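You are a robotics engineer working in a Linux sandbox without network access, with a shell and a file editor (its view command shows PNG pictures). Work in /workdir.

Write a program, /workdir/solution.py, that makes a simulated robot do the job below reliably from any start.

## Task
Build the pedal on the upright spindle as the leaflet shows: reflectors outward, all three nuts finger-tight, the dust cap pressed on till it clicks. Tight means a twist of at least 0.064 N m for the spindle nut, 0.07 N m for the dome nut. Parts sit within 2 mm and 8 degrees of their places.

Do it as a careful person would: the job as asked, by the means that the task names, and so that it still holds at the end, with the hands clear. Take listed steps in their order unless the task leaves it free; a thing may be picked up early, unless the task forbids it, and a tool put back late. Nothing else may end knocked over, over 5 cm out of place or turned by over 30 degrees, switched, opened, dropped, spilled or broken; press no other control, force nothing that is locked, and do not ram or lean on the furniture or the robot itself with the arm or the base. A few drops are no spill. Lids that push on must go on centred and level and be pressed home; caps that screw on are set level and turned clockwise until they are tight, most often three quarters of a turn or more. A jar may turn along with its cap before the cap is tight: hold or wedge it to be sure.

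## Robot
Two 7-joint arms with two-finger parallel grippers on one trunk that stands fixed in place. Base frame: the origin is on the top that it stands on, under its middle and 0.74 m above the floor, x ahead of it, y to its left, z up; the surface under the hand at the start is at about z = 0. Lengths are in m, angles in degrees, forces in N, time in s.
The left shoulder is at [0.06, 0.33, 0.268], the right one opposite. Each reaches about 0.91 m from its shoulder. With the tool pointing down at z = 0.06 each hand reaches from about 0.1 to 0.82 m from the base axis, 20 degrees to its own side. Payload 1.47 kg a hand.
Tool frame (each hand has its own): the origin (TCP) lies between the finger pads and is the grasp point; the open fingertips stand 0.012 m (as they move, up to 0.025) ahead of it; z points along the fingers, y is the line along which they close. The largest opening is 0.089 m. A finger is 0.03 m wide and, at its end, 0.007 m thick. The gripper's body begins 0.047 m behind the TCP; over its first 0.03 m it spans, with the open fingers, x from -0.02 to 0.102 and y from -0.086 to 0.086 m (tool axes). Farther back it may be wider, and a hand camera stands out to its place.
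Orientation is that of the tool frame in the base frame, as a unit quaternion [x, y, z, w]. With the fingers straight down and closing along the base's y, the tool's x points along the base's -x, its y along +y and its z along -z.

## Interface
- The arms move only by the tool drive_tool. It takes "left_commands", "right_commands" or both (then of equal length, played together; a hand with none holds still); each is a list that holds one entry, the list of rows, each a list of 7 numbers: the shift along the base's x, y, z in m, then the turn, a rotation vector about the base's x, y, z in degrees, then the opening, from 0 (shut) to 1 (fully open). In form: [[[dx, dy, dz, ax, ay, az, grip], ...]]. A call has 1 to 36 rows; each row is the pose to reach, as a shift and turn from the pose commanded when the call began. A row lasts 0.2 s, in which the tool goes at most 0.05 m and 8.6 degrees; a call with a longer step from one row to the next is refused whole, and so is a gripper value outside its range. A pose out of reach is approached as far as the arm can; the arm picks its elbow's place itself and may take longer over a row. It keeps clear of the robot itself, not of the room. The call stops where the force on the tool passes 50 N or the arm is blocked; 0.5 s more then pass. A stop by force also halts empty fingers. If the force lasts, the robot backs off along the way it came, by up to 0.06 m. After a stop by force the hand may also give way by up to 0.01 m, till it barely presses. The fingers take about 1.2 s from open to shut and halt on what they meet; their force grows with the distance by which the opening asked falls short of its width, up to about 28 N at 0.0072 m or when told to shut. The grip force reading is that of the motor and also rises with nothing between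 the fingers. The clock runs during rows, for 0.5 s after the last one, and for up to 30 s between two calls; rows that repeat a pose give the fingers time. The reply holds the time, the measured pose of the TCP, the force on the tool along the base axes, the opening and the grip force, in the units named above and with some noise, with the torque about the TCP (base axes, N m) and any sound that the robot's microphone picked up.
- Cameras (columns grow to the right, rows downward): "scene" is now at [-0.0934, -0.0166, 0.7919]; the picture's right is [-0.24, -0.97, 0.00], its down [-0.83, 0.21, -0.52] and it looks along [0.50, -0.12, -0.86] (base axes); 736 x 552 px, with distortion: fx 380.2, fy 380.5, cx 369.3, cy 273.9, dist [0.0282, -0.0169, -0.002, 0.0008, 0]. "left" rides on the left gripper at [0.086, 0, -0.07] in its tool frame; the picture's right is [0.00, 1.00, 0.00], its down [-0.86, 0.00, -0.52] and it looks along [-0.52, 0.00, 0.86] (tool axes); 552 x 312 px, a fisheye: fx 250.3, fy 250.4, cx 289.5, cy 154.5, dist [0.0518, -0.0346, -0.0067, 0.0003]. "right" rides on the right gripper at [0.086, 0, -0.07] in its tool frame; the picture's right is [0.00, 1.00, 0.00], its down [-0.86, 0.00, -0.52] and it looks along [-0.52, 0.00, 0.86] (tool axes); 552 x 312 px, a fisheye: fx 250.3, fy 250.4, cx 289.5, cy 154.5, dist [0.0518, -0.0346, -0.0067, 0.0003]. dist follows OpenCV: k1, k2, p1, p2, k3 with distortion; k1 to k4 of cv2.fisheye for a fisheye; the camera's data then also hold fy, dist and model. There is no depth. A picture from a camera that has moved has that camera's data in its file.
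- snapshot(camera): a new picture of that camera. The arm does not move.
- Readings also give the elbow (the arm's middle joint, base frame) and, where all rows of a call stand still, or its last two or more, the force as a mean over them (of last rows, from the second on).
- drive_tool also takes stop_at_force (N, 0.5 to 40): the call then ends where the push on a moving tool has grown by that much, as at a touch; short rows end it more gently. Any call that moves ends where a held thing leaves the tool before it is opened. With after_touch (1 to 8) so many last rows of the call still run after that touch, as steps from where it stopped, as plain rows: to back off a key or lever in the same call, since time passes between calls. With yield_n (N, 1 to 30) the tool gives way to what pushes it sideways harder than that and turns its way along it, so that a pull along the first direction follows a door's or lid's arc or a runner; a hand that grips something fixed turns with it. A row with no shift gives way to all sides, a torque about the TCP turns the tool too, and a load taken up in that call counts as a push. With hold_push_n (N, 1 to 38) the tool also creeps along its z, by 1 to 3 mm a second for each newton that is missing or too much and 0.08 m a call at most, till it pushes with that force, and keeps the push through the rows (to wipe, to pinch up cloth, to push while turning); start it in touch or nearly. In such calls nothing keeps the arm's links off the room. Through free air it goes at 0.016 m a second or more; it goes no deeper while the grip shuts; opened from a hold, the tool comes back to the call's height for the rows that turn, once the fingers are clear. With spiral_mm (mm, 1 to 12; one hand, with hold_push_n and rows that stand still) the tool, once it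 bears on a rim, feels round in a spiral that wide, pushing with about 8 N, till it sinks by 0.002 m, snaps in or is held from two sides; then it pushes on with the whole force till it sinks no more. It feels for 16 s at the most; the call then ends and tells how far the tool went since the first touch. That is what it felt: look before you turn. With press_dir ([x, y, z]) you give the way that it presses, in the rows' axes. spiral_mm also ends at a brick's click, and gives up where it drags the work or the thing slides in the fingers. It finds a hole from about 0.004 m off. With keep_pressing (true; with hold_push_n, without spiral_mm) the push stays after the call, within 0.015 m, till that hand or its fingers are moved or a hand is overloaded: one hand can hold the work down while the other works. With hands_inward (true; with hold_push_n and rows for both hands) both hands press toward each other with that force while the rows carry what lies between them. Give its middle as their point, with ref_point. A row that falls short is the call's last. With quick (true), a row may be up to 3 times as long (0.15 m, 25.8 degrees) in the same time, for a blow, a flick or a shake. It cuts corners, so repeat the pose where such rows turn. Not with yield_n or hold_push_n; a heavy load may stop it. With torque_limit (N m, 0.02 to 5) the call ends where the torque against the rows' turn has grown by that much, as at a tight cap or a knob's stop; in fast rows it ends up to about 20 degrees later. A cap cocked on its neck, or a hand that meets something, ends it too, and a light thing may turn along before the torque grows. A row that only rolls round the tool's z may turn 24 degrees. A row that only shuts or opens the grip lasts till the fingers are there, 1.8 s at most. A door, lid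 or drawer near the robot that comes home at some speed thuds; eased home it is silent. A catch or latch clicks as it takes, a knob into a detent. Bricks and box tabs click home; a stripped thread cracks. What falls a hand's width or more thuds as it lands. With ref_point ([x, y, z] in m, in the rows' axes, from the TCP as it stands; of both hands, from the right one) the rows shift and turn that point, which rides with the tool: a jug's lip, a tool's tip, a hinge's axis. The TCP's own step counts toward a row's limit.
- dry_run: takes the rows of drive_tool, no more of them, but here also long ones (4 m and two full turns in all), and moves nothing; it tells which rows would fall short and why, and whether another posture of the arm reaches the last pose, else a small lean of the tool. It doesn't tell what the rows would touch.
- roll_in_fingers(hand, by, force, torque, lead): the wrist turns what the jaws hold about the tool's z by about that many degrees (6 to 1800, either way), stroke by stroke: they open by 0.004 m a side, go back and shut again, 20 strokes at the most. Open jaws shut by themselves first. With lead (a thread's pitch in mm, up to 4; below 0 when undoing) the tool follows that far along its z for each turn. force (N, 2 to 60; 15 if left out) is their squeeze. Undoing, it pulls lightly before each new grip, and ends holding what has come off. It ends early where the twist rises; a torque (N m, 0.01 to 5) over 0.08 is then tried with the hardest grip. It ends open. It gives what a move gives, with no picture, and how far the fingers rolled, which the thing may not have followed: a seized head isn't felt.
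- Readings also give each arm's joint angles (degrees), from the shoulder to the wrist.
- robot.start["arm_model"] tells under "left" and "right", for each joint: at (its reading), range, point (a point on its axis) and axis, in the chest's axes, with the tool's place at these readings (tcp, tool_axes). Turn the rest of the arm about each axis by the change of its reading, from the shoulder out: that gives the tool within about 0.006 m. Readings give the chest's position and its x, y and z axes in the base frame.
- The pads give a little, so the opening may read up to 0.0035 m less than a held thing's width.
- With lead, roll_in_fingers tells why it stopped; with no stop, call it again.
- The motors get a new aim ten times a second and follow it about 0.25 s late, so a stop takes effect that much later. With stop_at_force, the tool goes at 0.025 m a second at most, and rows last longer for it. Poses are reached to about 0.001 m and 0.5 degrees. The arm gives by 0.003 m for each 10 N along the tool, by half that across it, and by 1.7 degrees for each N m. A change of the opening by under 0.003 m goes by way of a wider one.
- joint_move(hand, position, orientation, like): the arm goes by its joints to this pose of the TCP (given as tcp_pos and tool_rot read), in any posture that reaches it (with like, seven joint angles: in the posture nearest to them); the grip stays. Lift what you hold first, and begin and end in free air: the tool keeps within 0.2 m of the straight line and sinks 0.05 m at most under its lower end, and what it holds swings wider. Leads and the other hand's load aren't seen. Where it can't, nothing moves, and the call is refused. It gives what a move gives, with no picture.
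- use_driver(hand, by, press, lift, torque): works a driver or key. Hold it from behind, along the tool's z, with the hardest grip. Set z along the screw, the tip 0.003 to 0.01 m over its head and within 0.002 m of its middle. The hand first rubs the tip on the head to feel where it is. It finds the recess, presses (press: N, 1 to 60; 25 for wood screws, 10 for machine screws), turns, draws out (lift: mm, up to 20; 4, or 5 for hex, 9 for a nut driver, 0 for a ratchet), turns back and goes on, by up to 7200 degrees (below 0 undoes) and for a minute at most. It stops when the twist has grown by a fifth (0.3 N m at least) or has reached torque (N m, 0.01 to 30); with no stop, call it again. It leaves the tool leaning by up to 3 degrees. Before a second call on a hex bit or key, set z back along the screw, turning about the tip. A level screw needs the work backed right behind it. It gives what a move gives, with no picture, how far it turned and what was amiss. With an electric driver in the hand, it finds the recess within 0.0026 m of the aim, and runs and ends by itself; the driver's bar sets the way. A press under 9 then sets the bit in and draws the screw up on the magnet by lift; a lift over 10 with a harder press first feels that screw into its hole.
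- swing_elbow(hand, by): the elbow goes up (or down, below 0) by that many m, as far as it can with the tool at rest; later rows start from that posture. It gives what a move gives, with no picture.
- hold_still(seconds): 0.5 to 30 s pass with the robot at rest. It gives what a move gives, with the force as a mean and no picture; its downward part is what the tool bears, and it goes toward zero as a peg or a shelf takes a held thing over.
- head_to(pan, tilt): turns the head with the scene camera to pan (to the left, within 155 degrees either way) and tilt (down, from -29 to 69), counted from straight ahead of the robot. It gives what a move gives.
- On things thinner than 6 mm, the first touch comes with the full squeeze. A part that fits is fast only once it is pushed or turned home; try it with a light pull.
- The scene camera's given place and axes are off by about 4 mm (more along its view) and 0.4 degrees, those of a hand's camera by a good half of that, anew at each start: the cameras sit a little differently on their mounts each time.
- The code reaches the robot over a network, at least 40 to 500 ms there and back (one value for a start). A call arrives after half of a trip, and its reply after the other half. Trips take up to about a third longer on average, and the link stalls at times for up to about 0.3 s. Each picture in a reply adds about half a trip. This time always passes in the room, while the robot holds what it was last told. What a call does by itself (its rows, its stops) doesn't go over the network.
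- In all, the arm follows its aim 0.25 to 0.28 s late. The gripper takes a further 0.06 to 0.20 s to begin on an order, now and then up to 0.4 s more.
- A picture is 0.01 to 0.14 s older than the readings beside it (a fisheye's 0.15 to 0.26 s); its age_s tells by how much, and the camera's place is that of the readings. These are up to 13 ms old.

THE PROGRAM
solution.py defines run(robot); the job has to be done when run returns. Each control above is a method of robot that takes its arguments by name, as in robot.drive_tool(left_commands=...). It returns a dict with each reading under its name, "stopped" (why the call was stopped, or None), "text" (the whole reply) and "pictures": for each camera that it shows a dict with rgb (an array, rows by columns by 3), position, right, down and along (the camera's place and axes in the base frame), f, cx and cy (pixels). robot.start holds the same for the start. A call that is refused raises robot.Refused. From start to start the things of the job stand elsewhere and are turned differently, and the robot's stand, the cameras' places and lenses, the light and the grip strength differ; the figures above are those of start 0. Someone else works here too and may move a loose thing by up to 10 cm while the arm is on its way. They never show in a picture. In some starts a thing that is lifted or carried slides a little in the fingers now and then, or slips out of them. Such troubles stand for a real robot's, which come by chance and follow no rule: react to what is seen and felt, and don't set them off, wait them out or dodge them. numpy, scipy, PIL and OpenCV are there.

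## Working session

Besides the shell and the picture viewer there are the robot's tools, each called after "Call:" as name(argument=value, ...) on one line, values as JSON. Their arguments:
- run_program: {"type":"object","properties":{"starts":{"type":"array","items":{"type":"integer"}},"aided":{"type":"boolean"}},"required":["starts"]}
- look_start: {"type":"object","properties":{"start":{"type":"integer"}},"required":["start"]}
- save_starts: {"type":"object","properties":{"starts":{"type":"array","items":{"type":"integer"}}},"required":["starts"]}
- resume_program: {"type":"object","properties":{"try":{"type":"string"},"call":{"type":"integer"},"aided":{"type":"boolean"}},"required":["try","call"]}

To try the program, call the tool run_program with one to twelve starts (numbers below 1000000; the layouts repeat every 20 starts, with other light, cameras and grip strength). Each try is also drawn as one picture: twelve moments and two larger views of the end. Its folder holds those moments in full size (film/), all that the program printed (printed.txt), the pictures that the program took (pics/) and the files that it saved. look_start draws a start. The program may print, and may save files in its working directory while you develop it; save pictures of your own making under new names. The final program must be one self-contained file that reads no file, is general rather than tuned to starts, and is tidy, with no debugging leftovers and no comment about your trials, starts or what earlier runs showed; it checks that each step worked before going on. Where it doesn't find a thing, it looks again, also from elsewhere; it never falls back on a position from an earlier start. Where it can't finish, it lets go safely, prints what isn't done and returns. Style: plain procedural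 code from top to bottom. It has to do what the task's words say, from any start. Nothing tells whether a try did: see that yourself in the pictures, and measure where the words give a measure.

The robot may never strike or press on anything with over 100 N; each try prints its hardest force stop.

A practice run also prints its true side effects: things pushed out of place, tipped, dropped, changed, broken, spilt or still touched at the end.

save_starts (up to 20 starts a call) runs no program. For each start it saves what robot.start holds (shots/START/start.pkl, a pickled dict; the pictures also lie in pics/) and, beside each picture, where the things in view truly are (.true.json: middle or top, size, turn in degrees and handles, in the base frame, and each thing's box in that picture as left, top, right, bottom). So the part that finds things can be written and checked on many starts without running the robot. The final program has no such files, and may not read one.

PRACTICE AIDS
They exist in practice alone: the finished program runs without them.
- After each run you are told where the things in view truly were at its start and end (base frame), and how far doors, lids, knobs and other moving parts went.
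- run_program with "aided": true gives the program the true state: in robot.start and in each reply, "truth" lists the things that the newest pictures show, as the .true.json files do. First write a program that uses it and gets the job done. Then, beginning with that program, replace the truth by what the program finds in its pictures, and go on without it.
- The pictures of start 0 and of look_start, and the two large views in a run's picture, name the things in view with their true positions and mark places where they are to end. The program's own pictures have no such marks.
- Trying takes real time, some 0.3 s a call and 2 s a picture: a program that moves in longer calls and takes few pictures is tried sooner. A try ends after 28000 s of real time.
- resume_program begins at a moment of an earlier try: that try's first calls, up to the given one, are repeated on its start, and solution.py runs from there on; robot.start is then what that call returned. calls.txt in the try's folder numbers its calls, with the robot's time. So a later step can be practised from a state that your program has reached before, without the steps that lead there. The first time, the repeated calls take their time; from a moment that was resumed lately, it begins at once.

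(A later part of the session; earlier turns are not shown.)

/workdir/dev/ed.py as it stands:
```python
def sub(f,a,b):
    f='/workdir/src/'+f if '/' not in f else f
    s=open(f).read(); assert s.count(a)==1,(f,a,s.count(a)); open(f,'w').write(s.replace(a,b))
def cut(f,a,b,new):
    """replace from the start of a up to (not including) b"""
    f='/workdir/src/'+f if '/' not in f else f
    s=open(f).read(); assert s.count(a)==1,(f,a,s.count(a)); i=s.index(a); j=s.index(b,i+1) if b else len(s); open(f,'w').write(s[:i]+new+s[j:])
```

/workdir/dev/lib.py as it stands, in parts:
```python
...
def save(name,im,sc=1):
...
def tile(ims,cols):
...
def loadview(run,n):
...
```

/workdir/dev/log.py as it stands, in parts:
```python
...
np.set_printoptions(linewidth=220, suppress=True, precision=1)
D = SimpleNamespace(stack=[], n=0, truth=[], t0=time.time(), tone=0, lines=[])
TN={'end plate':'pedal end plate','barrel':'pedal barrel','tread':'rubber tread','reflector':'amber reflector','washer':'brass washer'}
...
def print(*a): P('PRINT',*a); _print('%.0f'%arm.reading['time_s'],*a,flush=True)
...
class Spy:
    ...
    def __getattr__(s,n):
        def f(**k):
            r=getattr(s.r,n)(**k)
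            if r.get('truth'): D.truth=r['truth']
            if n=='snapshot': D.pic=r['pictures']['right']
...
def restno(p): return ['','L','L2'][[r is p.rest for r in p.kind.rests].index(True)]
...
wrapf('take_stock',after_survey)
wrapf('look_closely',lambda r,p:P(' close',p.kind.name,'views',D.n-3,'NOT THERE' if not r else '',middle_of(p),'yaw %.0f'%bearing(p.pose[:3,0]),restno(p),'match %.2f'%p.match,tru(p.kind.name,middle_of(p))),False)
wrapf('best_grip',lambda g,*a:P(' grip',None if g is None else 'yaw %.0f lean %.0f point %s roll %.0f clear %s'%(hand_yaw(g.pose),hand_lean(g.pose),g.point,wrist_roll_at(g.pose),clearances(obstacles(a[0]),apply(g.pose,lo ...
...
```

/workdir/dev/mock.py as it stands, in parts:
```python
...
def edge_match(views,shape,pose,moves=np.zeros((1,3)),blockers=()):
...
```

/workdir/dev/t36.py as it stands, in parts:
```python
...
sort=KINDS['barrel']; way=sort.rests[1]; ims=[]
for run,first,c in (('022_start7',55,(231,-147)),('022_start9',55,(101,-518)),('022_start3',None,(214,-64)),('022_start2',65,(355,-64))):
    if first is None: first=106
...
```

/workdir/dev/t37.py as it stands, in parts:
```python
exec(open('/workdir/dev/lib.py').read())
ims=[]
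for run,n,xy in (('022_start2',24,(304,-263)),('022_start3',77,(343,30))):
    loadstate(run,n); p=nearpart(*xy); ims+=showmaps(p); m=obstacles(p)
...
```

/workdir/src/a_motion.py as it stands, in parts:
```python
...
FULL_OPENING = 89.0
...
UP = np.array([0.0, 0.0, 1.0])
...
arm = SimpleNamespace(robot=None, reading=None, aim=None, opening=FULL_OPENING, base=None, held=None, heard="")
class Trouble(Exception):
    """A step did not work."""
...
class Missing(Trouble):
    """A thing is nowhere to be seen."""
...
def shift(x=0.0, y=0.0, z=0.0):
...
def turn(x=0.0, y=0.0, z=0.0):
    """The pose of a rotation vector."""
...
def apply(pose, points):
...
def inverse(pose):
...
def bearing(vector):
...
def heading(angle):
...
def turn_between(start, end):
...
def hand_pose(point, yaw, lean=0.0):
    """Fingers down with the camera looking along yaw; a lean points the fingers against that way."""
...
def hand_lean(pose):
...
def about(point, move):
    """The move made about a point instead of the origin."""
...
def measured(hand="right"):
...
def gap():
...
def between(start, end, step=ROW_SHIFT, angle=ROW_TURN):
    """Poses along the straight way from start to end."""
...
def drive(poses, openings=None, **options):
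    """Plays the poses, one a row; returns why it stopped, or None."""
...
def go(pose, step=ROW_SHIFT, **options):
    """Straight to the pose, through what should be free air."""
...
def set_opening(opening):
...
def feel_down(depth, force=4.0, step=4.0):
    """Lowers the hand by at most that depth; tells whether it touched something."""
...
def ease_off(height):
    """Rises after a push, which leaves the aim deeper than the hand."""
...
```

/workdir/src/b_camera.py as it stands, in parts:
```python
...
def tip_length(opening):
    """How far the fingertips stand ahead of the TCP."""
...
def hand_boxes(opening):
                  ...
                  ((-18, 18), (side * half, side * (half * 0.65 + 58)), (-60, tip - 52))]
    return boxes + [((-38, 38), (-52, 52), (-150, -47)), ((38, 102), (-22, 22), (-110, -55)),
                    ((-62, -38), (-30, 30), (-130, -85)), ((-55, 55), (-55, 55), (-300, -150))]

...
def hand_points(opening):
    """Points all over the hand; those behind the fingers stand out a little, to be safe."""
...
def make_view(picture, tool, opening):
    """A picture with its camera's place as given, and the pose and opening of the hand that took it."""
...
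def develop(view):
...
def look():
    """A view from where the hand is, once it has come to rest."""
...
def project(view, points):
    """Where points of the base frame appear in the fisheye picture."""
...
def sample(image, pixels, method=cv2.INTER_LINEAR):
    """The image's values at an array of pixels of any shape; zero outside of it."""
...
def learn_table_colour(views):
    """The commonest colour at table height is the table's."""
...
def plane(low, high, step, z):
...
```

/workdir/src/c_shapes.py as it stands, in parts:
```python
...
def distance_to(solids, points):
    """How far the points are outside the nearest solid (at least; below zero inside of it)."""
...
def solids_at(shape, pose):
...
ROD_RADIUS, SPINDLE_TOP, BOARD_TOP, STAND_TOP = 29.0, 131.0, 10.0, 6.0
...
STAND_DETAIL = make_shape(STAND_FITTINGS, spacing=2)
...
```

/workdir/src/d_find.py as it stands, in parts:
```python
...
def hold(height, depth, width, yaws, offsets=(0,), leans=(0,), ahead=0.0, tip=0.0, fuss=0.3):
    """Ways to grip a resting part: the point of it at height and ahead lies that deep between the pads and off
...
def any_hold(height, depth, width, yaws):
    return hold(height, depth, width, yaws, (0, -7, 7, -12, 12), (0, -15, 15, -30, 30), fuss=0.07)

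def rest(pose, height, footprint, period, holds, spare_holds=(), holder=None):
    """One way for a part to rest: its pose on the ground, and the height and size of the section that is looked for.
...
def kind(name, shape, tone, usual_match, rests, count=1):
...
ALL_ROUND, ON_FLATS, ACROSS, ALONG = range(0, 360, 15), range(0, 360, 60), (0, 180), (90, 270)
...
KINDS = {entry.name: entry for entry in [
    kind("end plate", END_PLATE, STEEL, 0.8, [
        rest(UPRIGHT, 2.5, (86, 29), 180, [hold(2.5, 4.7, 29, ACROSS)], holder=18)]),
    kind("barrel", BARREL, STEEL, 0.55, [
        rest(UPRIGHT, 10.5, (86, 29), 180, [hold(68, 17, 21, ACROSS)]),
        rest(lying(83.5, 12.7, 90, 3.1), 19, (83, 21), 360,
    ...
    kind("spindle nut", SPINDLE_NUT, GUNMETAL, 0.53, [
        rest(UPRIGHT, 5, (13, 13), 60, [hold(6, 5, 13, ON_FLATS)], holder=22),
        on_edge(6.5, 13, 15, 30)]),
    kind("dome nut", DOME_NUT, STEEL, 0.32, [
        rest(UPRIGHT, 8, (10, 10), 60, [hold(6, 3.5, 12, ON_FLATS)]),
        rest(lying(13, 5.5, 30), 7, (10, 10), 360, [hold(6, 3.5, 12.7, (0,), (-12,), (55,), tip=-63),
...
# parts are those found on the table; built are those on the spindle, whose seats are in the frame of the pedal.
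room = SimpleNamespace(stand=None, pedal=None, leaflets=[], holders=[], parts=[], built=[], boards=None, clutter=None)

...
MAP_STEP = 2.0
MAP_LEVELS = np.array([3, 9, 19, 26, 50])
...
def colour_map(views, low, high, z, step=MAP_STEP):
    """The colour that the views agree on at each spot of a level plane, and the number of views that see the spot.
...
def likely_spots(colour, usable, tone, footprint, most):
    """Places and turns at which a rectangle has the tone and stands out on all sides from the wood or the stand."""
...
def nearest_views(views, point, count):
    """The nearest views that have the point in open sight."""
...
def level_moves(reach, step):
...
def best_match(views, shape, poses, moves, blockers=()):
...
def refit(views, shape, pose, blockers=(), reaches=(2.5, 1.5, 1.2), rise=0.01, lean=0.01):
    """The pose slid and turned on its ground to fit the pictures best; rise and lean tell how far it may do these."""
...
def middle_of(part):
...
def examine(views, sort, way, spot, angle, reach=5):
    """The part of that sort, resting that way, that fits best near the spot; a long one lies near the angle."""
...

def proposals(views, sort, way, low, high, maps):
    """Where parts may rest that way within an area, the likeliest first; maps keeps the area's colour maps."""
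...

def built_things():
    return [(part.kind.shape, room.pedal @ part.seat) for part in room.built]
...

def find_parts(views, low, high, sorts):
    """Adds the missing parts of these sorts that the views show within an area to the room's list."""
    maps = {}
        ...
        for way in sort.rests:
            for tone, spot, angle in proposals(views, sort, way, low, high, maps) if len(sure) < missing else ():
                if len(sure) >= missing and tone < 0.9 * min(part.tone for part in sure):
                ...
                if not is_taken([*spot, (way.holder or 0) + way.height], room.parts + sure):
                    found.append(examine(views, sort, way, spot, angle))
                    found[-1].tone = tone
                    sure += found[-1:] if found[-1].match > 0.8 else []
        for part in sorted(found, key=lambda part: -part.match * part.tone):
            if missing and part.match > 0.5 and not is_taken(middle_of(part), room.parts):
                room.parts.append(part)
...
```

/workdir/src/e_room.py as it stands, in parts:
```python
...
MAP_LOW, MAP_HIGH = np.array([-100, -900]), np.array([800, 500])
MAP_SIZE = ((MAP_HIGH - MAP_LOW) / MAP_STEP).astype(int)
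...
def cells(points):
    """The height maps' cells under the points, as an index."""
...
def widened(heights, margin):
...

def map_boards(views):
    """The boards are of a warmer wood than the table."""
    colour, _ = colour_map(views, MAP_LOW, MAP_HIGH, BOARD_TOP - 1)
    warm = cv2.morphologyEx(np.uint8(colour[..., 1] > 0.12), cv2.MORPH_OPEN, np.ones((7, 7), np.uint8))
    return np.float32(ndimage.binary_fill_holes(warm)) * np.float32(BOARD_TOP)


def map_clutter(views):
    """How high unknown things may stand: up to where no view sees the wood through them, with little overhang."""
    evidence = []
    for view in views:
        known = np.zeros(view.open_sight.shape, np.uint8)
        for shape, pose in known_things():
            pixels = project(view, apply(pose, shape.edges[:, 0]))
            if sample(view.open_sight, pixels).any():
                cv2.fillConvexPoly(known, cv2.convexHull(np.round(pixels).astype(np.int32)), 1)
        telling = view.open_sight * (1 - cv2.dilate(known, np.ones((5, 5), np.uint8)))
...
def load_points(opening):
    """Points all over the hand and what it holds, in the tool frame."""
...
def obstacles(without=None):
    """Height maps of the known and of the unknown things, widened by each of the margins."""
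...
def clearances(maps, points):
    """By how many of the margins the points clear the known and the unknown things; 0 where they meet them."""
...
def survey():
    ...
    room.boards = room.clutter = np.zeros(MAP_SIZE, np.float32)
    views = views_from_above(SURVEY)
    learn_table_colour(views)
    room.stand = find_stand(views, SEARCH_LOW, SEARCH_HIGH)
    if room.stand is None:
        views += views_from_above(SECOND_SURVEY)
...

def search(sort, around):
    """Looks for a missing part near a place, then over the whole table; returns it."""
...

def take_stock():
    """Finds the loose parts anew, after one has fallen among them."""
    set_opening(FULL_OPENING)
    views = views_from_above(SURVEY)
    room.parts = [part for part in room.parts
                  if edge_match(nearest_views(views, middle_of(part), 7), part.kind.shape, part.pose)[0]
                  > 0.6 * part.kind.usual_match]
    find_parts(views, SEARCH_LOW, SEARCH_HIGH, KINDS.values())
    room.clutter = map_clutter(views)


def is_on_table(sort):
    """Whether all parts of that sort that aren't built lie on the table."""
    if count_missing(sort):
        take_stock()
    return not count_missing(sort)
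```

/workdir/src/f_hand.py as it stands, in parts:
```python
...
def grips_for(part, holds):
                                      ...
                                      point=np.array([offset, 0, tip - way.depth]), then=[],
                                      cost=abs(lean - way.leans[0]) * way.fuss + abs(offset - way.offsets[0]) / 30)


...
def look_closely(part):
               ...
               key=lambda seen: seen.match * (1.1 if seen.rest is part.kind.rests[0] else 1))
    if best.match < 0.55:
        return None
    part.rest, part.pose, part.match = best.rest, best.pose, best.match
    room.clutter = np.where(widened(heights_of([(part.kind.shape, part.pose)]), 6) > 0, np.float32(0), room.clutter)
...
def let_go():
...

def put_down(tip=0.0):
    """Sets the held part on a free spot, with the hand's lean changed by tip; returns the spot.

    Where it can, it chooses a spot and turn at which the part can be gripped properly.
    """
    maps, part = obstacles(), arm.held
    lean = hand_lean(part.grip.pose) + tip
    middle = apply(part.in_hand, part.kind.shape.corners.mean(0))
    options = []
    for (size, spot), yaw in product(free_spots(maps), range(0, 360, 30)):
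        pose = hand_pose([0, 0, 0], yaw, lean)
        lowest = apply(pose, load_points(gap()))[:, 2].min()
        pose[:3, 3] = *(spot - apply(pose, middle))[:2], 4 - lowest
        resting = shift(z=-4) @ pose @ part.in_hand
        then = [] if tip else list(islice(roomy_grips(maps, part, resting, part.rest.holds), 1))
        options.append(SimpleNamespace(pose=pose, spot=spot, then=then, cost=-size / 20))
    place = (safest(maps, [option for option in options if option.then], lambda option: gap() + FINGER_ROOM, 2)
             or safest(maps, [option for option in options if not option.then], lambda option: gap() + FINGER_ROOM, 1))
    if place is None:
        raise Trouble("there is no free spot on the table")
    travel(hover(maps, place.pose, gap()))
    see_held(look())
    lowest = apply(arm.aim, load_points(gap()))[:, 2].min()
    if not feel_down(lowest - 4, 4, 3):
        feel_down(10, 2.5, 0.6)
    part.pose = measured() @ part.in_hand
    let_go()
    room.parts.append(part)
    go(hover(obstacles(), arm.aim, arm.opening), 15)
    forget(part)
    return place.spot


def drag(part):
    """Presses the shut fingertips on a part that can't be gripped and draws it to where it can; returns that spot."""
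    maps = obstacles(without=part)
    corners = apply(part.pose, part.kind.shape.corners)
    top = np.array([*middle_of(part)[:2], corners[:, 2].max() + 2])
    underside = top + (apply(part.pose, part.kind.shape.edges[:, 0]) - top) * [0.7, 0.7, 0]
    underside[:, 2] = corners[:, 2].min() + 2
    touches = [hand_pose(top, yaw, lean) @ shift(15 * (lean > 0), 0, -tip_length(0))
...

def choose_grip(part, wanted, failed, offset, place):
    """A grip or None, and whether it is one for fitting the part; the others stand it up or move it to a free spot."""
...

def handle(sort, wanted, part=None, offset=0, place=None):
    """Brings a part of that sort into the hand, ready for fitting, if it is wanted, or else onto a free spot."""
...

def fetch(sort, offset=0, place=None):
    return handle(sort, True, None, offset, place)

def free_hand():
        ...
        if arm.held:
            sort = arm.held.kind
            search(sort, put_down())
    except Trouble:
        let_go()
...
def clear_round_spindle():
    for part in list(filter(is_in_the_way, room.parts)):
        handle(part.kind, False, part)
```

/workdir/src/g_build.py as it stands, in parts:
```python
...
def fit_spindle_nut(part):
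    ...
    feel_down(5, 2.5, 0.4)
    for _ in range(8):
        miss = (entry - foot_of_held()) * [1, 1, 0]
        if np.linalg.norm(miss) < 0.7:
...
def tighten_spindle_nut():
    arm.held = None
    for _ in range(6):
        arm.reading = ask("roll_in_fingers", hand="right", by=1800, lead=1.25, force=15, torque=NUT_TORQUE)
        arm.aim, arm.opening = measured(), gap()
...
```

View /workdir/pics/t37.png

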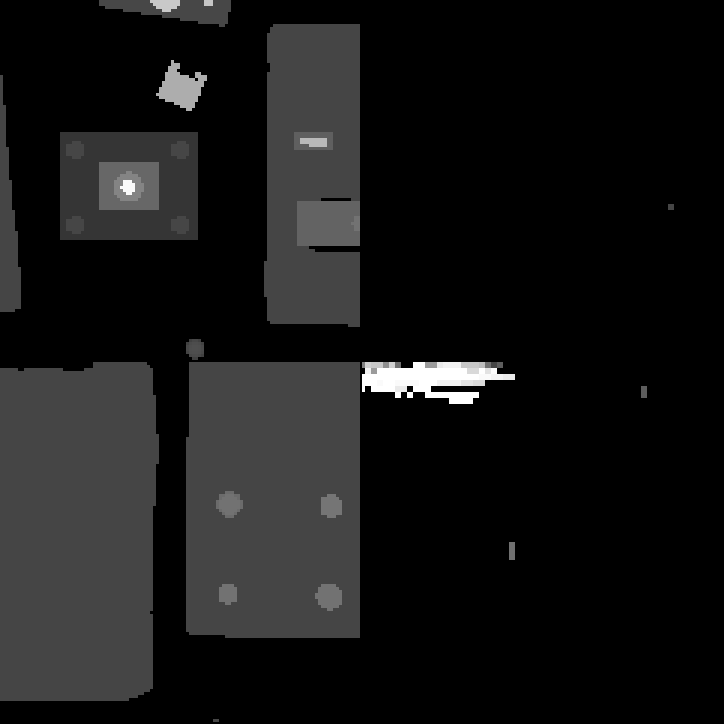

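```bash
cd /workdir; export OMP_NUM_THREADS=1; python3 - <<'EOF'
exec(open('/workdir/dev/ed.py').read())
sub('b_camera.py','''    return boxes + [((-38, 38), (-52, 52), (-150, -47)), ((38, 102), (-22, 22), (-110, -55)),
                    ((-62, -38), (-30, 30), (-130, -85)), ((-55, 55), (-55, 55), (-300, -150))]''',
'''    return boxes + [((-21, 38), (-52, 52), (-77, -47)), ((-38, 38), (-52, 52), (-150, -77)),
                    ((38, 102), (-22, 22), (-110, -55)), ((-62, -38), (-30, 30), (-130, -85)),
                    ((-55, 55), (-55, 55), (-300, -150))]''')
# ---- parts
sub('d_find.py','(0, -15, 15, -30, 30), fuss=0.07)','(0, -15, 15, -30, 30, 45), fuss=0.07)')
sub('d_find.py','[hold(6, 5, 13, ON_FLATS)], holder=22)','[hold(6, 5, 13, ON_FLATS)], [any_hold(6, 4, 14, ALL_ROUND)], holder=22)')
sub('d_find.py','[hold(6, 3.5, 12, ON_FLATS)]),','[hold(6, 3.5, 12, ON_FLATS)], [any_hold(6, 3.5, 12, ALL_ROUND)]),')
sub('d_find.py','''room = SimpleNamespace(stand=None, pedal=None, leaflets=[], holders=[], parts=[], built=[], boards=None, clutter=None)''',
'''# mistakes are finds that a closer look did not bear out.
room = SimpleNamespace(stand=None, pedal=None, leaflets=[], holders=[], parts=[], built=[], mistakes=[], boards=None,
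                       clutter=None, first_views=None)''')
cut('d_find.py','def proposals','def built_things','''def let_lean(views, part):
    """Tilts the part's pose if it fits clearly better so, as it does where the part rests on an edge."""
    shape, middle = part.kind.shape, middle_of(part)
    steep = 10 if np.ptp(shape.corners, axis=0).max() > 50 else 25
    tilts = [np.zeros(3)] + [heading(way) * steep * share for way in range(0, 360, 45) for share in (0.5, 1)]
    moves = np.vstack([level_moves(4, 1) + UP * z for z in (-4, -2, 0, 2, 4, 5.5)])
    rough = best_match(views, shape, [about(middle, turn(*tilt)) @ part.pose for tilt in tilts], moves)[1]
    pose = refit(views, shape, rough, rise=3, lean=6)
    match = edge_match(views, shape, pose)[0] / part.kind.usual_match
    if match > 1.2 * part.match and np.hypot(*turn_between(part.pose, pose)[:2]) > steep / 4:
        part.pose, part.match = pose, match


def changes_between(views, earlier, low, high):
    """Marks the spots of an area round which the views differ from earlier ones taken from the same places."""
    spots = np.float32(plane(low, high, MAP_STEP, STAND_TOP))
    total, count = 0.0, 0.1
    for pair in zip(views, earlier):
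        pixels = [project(view, spots) for view in pair]
        now, before = (sample(cv2.GaussianBlur(view.colour, (0, 0), 1), at) for view, at in zip(pair, pixels))
        seen = np.prod([sample(view.open_sight, at) for view, at in zip(pair, pixels)], 0) > 0.99
        total, count = total + seen * np.minimum(np.abs(now - before) @ np.float32([1, 2, 5]), 0.4), count + seen
    return widened(np.float32(total / count > 0.2), 14)


def proposals(views, sort, way, low, high, maps, within):
    """Where parts may rest that way within an area, the likeliest first; maps keeps the area's colour maps."""
    spots = []
    grounds = (0, STAND_TOP, BOARD_TOP, way.holder or 0)
    for level in {MAP_LEVELS[np.abs(MAP_LEVELS - ground - way.height).argmin()] for ground in grounds}:
        if level not in maps:
            maps[level] = colour_map(views, low, high, level)
        colour, count = maps[level]
        spots += [(tone, low + spot, angle)
                  for tone, spot, angle in likely_spots(colour, (count > 1) * within, sort.tone, way.footprint, 12)]
    return sorted(spots, key=lambda entry: -entry[0])[:8 + 8 * sort.count]


def is_taken(point, parts):
    """Whether the point lies on one of the parts, on the stand's fittings or on what is built."""
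    things = [(part.kind.shape, part.pose) for part in parts] + [(STAND_DETAIL, room.stand)] + built_things()
    return distance_to([planes for thing in things for planes in solids_at(*thing)], np.array([point]))[0] < 3.5


def is_false(part):
    """Whether a find is some other known thing, or one that has been mistaken for such a part before."""
    section = apply(part.pose @ inverse(part.rest.pose), UP * part.rest.height)
    return (is_taken(middle_of(part), room.parts) or is_taken(section, room.parts)
            or any(other.kind is part.kind and other.rest is part.rest and other.match < 0.8
                   and np.linalg.norm(middle_of(other) - middle_of(part)) < 5 for other in room.mistakes))


''')
sub('d_find.py','def find_parts(views, low, high, sorts):\n    """Adds the missing parts of these sorts that the views show within an area to the room\'s list."""',
 'def find_parts(views, low, high, sorts, within=1):\n    """Adds the missing parts of these sorts that the views show within an area, or its marked spots, to the room\'s list."""')
sub('d_find.py','proposals(views, sort, way, low, high, maps) if','proposals(views, sort, way, low, high, maps, within) if')
sub('d_find.py','''                    found.append(examine(views, sort, way, spot, angle))
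                    found[-1].tone = tone
                    sure += found[-1:] if found[-1].match > 0.8 else []
''','''                    part = examine(views, sort, way, spot, angle)
                    part.tone = tone
                    found.append(part)
                    sure += [part] if part.match > 0.8 and not is_false(part) else []
''')
sub('d_find.py','part.match > 0.5 and not is_taken(middle_of(part), room.parts):','part.match > 0.5 and not is_false(part):')
# move widened before its use (same file order doesn't matter at run time)
# ---- room
cut('e_room.py','def map_boards','def map_clutter','''def map_boards(views):
    """The boards are of a warmer wood than the table. Other kits' are thicker, and the wide ones hold tall, thin things."""
    colour, _ = colour_map(views, MAP_LOW, MAP_HIGH, BOARD_TOP - 1)
    warm = cv2.morphologyEx(np.uint8(colour[..., 1] > 0.12), cv2.MORPH_OPEN, np.ones((7, 7), np.uint8))
    heights = np.zeros(MAP_SIZE, np.float32)
    for outline in cv2.findContours(warm, cv2.RETR_EXTERNAL, cv2.CHAIN_APPROX_SIMPLE)[0]:
        board = cv2.fillConvexPoly(np.zeros_like(warm), cv2.convexHull(outline), 1)
        inside = cv2.distanceTransform(board, cv2.DIST_L2, 3) * MAP_STEP
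        if any(board[cells(pose[:3, 3])] for _, pose, _ in room.holders):
            np.maximum(heights, BOARD_TOP * board, out=heights)
        elif inside.max() > 15:
            np.maximum(heights, np.minimum(25 * board + 4 * inside * (inside.max() > 62), 130), out=heights)
    return heights


''')
sub('e_room.py','''    views = views_from_above(SURVEY)
    learn_table_colour(views)
''','''    views = views_from_above(SURVEY)
    learn_table_colour(views)
    room.first_views = list(views)
''')
cut('e_room.py','def search','def is_on_table','''def take_stock():
    """Finds the loose parts anew after they may have moved, first of all where something has changed."""
    set_opening(FULL_OPENING)
    views = views_from_above(SURVEY)
    changed = changes_between(views, room.first_views, SEARCH_LOW, SEARCH_HIGH)
    room.parts = [part for part in room.parts
                  if edge_match(nearest_views(views, middle_of(part), 7), part.kind.shape, part.pose)[0]
                  > 0.6 * min(part.match, 1) * part.kind.usual_match]
    for within in (changed, 1):
        find_parts(views, SEARCH_LOW, SEARCH_HIGH, KINDS.values(), within)
    room.clutter = map_clutter(views)


def search(sort, around):
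    """Looks for a missing part near a place, then over the whole table from two sets of places; returns it."""
    before = list(room.parts)
    for attempt in range(around is None, 3):
        if attempt == 0:
            find_parts(views_of(np.array([*around[:2], 10.0]), 5, 190), around[:2] - 150, around[:2] + 150, [sort])
        elif attempt == 1:
            take_stock()
        else:
            find_parts(views_from_above(SECOND_SURVEY), SEARCH_LOW, SEARCH_HIGH, [sort])
        for part in room.parts:
            if part.kind is sort and not any(part is old for old in before):
                return part
    raise Missing(f"a {sort.name} was not found")


''')
# ---- hand
sub('f_hand.py','''cost=abs(lean - way.leans[0]) * way.fuss + abs(offset - way.offsets[0]) / 30)''','''cost=abs(lean - way.leans[0]) * way.fuss + abs(offset - way.offsets[0]) / 30
                                      + 10 * abs(pose[2, 1]))''')
sub('f_hand.py','''    if best.match < 0.55:
        return None
''','''    if best.match > 0.25 and best.pose[2, 3] < 15 + best.rest.pose[2, 3]:
        let_lean(views, best)
    if best.match < 0.55:
        room.mistakes.append(part)
        return None
''')
cut('f_hand.py','def put_down','def choose_grip','''def put_down(tip=0.0):
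    """Sets the held part on a free spot as it lay, or stood up by changing the hand's lean by tip.

    Where it can, it chooses a spot and turn at which the part can be gripped properly.
    """
    maps, part = obstacles(), arm.held
    middle = apply(part.in_hand, part.kind.shape.corners.mean(0))
    options = []
    for (size, spot), yaw in product(free_spots(maps), range(0, 360, 30)):
        pose = turn(z=yaw) @ part.rest.pose @ inverse(part.in_hand) @ turn(y=tip)
        lowest = apply(pose, load_points(gap()))[:, 2].min()
        pose = shift(*(spot - apply(pose, middle))[:2], 4 - lowest) @ pose
        resting = shift(z=-4) @ pose @ part.in_hand
        then = [] if tip else list(islice(roomy_grips(maps, part, resting, part.rest.holds), 1))
        options.append(SimpleNamespace(pose=pose, then=then, cost=-size / 20))
    place = (safest(maps, [option for option in options if option.then], lambda option: gap() + FINGER_ROOM, 2)
             or safest(maps, [option for option in options if not option.then], lambda option: gap() + FINGER_ROOM, 1))
    if place is None:
        raise Trouble("there is no free spot on the table")
    travel(hover(maps, place.pose, gap()))
    see_held(look())
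    lowest = apply(arm.aim, load_points(gap()))[:, 2].min()
    if not feel_down(lowest - 4, 4, 3):
        feel_down(10, 2.5, 0.6)
    part.pose = measured() @ part.in_hand
    let_go()
    room.parts.append(part)
    go(hover(obstacles(), arm.aim, arm.opening), 15)
    if tip:
        part.rest, part.pose = part.kind.rests[0], shift(*part.pose[:2, 3]) @ turn(z=bearing(part.pose[:3, 1]) - 90)


def drag(part):
    """Presses the shut fingertips on a part that can't be gripped, and draws it toward where it can."""
    maps = obstacles(without=part)
    corners = apply(part.pose, part.kind.shape.corners)
    top = np.array([*middle_of(part)[:2], corners[:, 2].max() + 1])
    underside = top + (apply(part.pose, part.kind.shape.edges[:, 0]) - top) * [0.55, 0.55, 0]
    underside[:, 2] = corners[:, 2].min() + 2
    touches = [hand_pose(top, yaw, lean) @ shift(15 * (lean > 0), 0, -tip_length(0))
               for yaw, lean in product(ALL_ROUND, (0, 20, 40))]
    touches = [pose for pose in touches if clearances(maps, apply(pose, hand_points(0)))[0]]
    options = []
    for angle, length in product(ALL_ROUND, (20, 45, 80)):
        moves = [shift(*heading(angle) * reach) for reach in range(length, 0, -5)]
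        if clearances(maps, np.vstack([apply(move, underside) for move in moves]))[0]:
            grips = roomy_grips(maps, part, moves[0] @ part.pose, part.rest.spare_holds[-1:])
            cost = length / 30 if next(grips, None) is not None else 12 - length / 30
            for pose in touches:
                least = min(min(clearances(maps, apply(move @ pose, hand_points(0)))) for move in moves[::4])
                options += [SimpleNamespace(pose=pose, then=[moves[0] @ pose], move=moves[0],
                                            cost=cost + hand_lean(pose) / 12 - least)] * (least > 0)
    best = safest(maps, options, lambda option: 0, 1)
    if best is None:
        raise Trouble(f"the hand can't get at the {part.kind.name}")
    set_opening(0)
    travel(hover(obstacles(), best.pose, 0))
    feel_down(arm.aim[2, 3] - best.pose[2, 3] + np.ptp(corners[:, 2]), 3, 1.5)
    start = measured()
    drive(between(arm.aim, best.move @ shift(z=-1) @ arm.aim, 3), stop_at_force=6)
    part.pose = shift(*(measured() - start)[:2, 3]) @ part.pose
    ease_off(max(10.0, lift_needed(obstacles(), arm.aim, 0)))
    set_opening(FULL_OPENING)


''')
cut('f_hand.py','def handle','def fetch','''def confirm(part):
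    """Looks closely at a part, and for it again if it has gone; returns it and the near views."""
    for _ in range(4):
        views = look_closely(part)
        if views:
            return part, views
        forget(part)
        part = search(part.kind, middle_of(part))
    raise Missing(f"a {part.kind.name} was not found")


def handle(part, wanted, offset=0, place=None):
    """Brings a part into the hand, ready for fitting, if it is wanted, or else onto a free spot."""
    failed = []
    for _ in range(7):
        part, views = confirm(part)
        if not wanted and not is_in_the_way(part):
            return part
        grip, ready = choose_grip(part, wanted, failed, offset, place)
        if grip is None:
            drag(part)
            continue
        try:
            pick(part, grip, views)
        except Dropped:
            raise
        except Trouble as why:
            print(f"Trying again: {why}.")
            failed += [grip.pose] if "met something" in str(why) else []
            continue
        if ready:
            return part
        put_down(grip.tip)
    raise Trouble(f"the {part.kind.name} could not be picked up")


''')
sub('f_hand.py','    return handle(sort, True, None, offset, place)','''    part = next((part for part in room.parts if part.kind is sort), None) or search(sort, None)
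    return handle(part, True, offset, place)''')
sub('f_hand.py','''            sort = arm.held.kind
            search(sort, put_down())
''','''            put_down()
''')
sub('f_hand.py','        handle(part.kind, False, part)','        handle(part, False)')
sub('g_build.py','    for _ in range(8):\n        try:','    for _ in range(6):\n        try:')
# ---- dev
sub('/workdir/dev/log.py',"            r=getattr(s.r,n)(**k)\n","            if time.time()-D.t0>D.cap: raise SystemError('dev time cap')\n            r=getattr(s.r,n)(**k)\n")
sub('/workdir/dev/log.py',"tone=0, lines=[])","tone=0, cap=2700)")
sub('/workdir/dev/log.py',"restno(p),'match %.2f'%p.match,tru","restno(p),'tilt %.0f'%np.degrees(np.arccos(min(1,(p.pose@inverse(p.rest.pose))[2,2]))),'match %.2f'%p.match,tru")
EOF
cat > dev/t38.py <<'EOF'
exec(open('/workdir/dev/lib.py').read())
ims=[]
def reload(run,ns,ref):
    V=[loadview(run,n) for n in ns]; loadview(run,ref)
    for v in V: v.pose=make_view(v.d['pic'],v.d['tool'],v.d['gap']).pose; develop(v)
    return V
for run,first,c in (('022_start7',55,(231,-147)),('022_start9',55,(101,-518)),('022_start3',106,(214,-64)),('022_start2',65,(355,-64))):
    V0=reload(run,range(15),first); V=reload(run,range(first,first+15),first)
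    ch=changes_between(V,V0,SEARCH_LOW,SEARCH_HIGH); ims.append(ch[::-1,::-1]*255)
    t=time.time(); find_parts(V,SEARCH_LOW,SEARCH_HIGH,[KINDS['barrel']],ch)
    print(run,[(middle_of(p),p.match,p.tone) for p in room.parts if p.kind.name=='barrel'],time.time()-t)
save('t38',tile(ims,2))
EOF
python3 dev/t38.py
```

```text
022_start7 [(array([ 231.1 , -146.84,   12.7 ]), np.float64(0.7716283115189266), np.float32(0.51382446))] 23.937609434127808
022_start9 [(array([ 102.39, -516.65,   12.7 ]), np.float64(0.567835504599844), np.float32(0.4437232))] 19.861186742782593
022_start3 [(array([213.08, -63.94,  12.7 ]), np.float64(0.7445315811902935), np.float32(0.5553456))] 23.043301343917847
022_start2 [] 24.722181797027588
```

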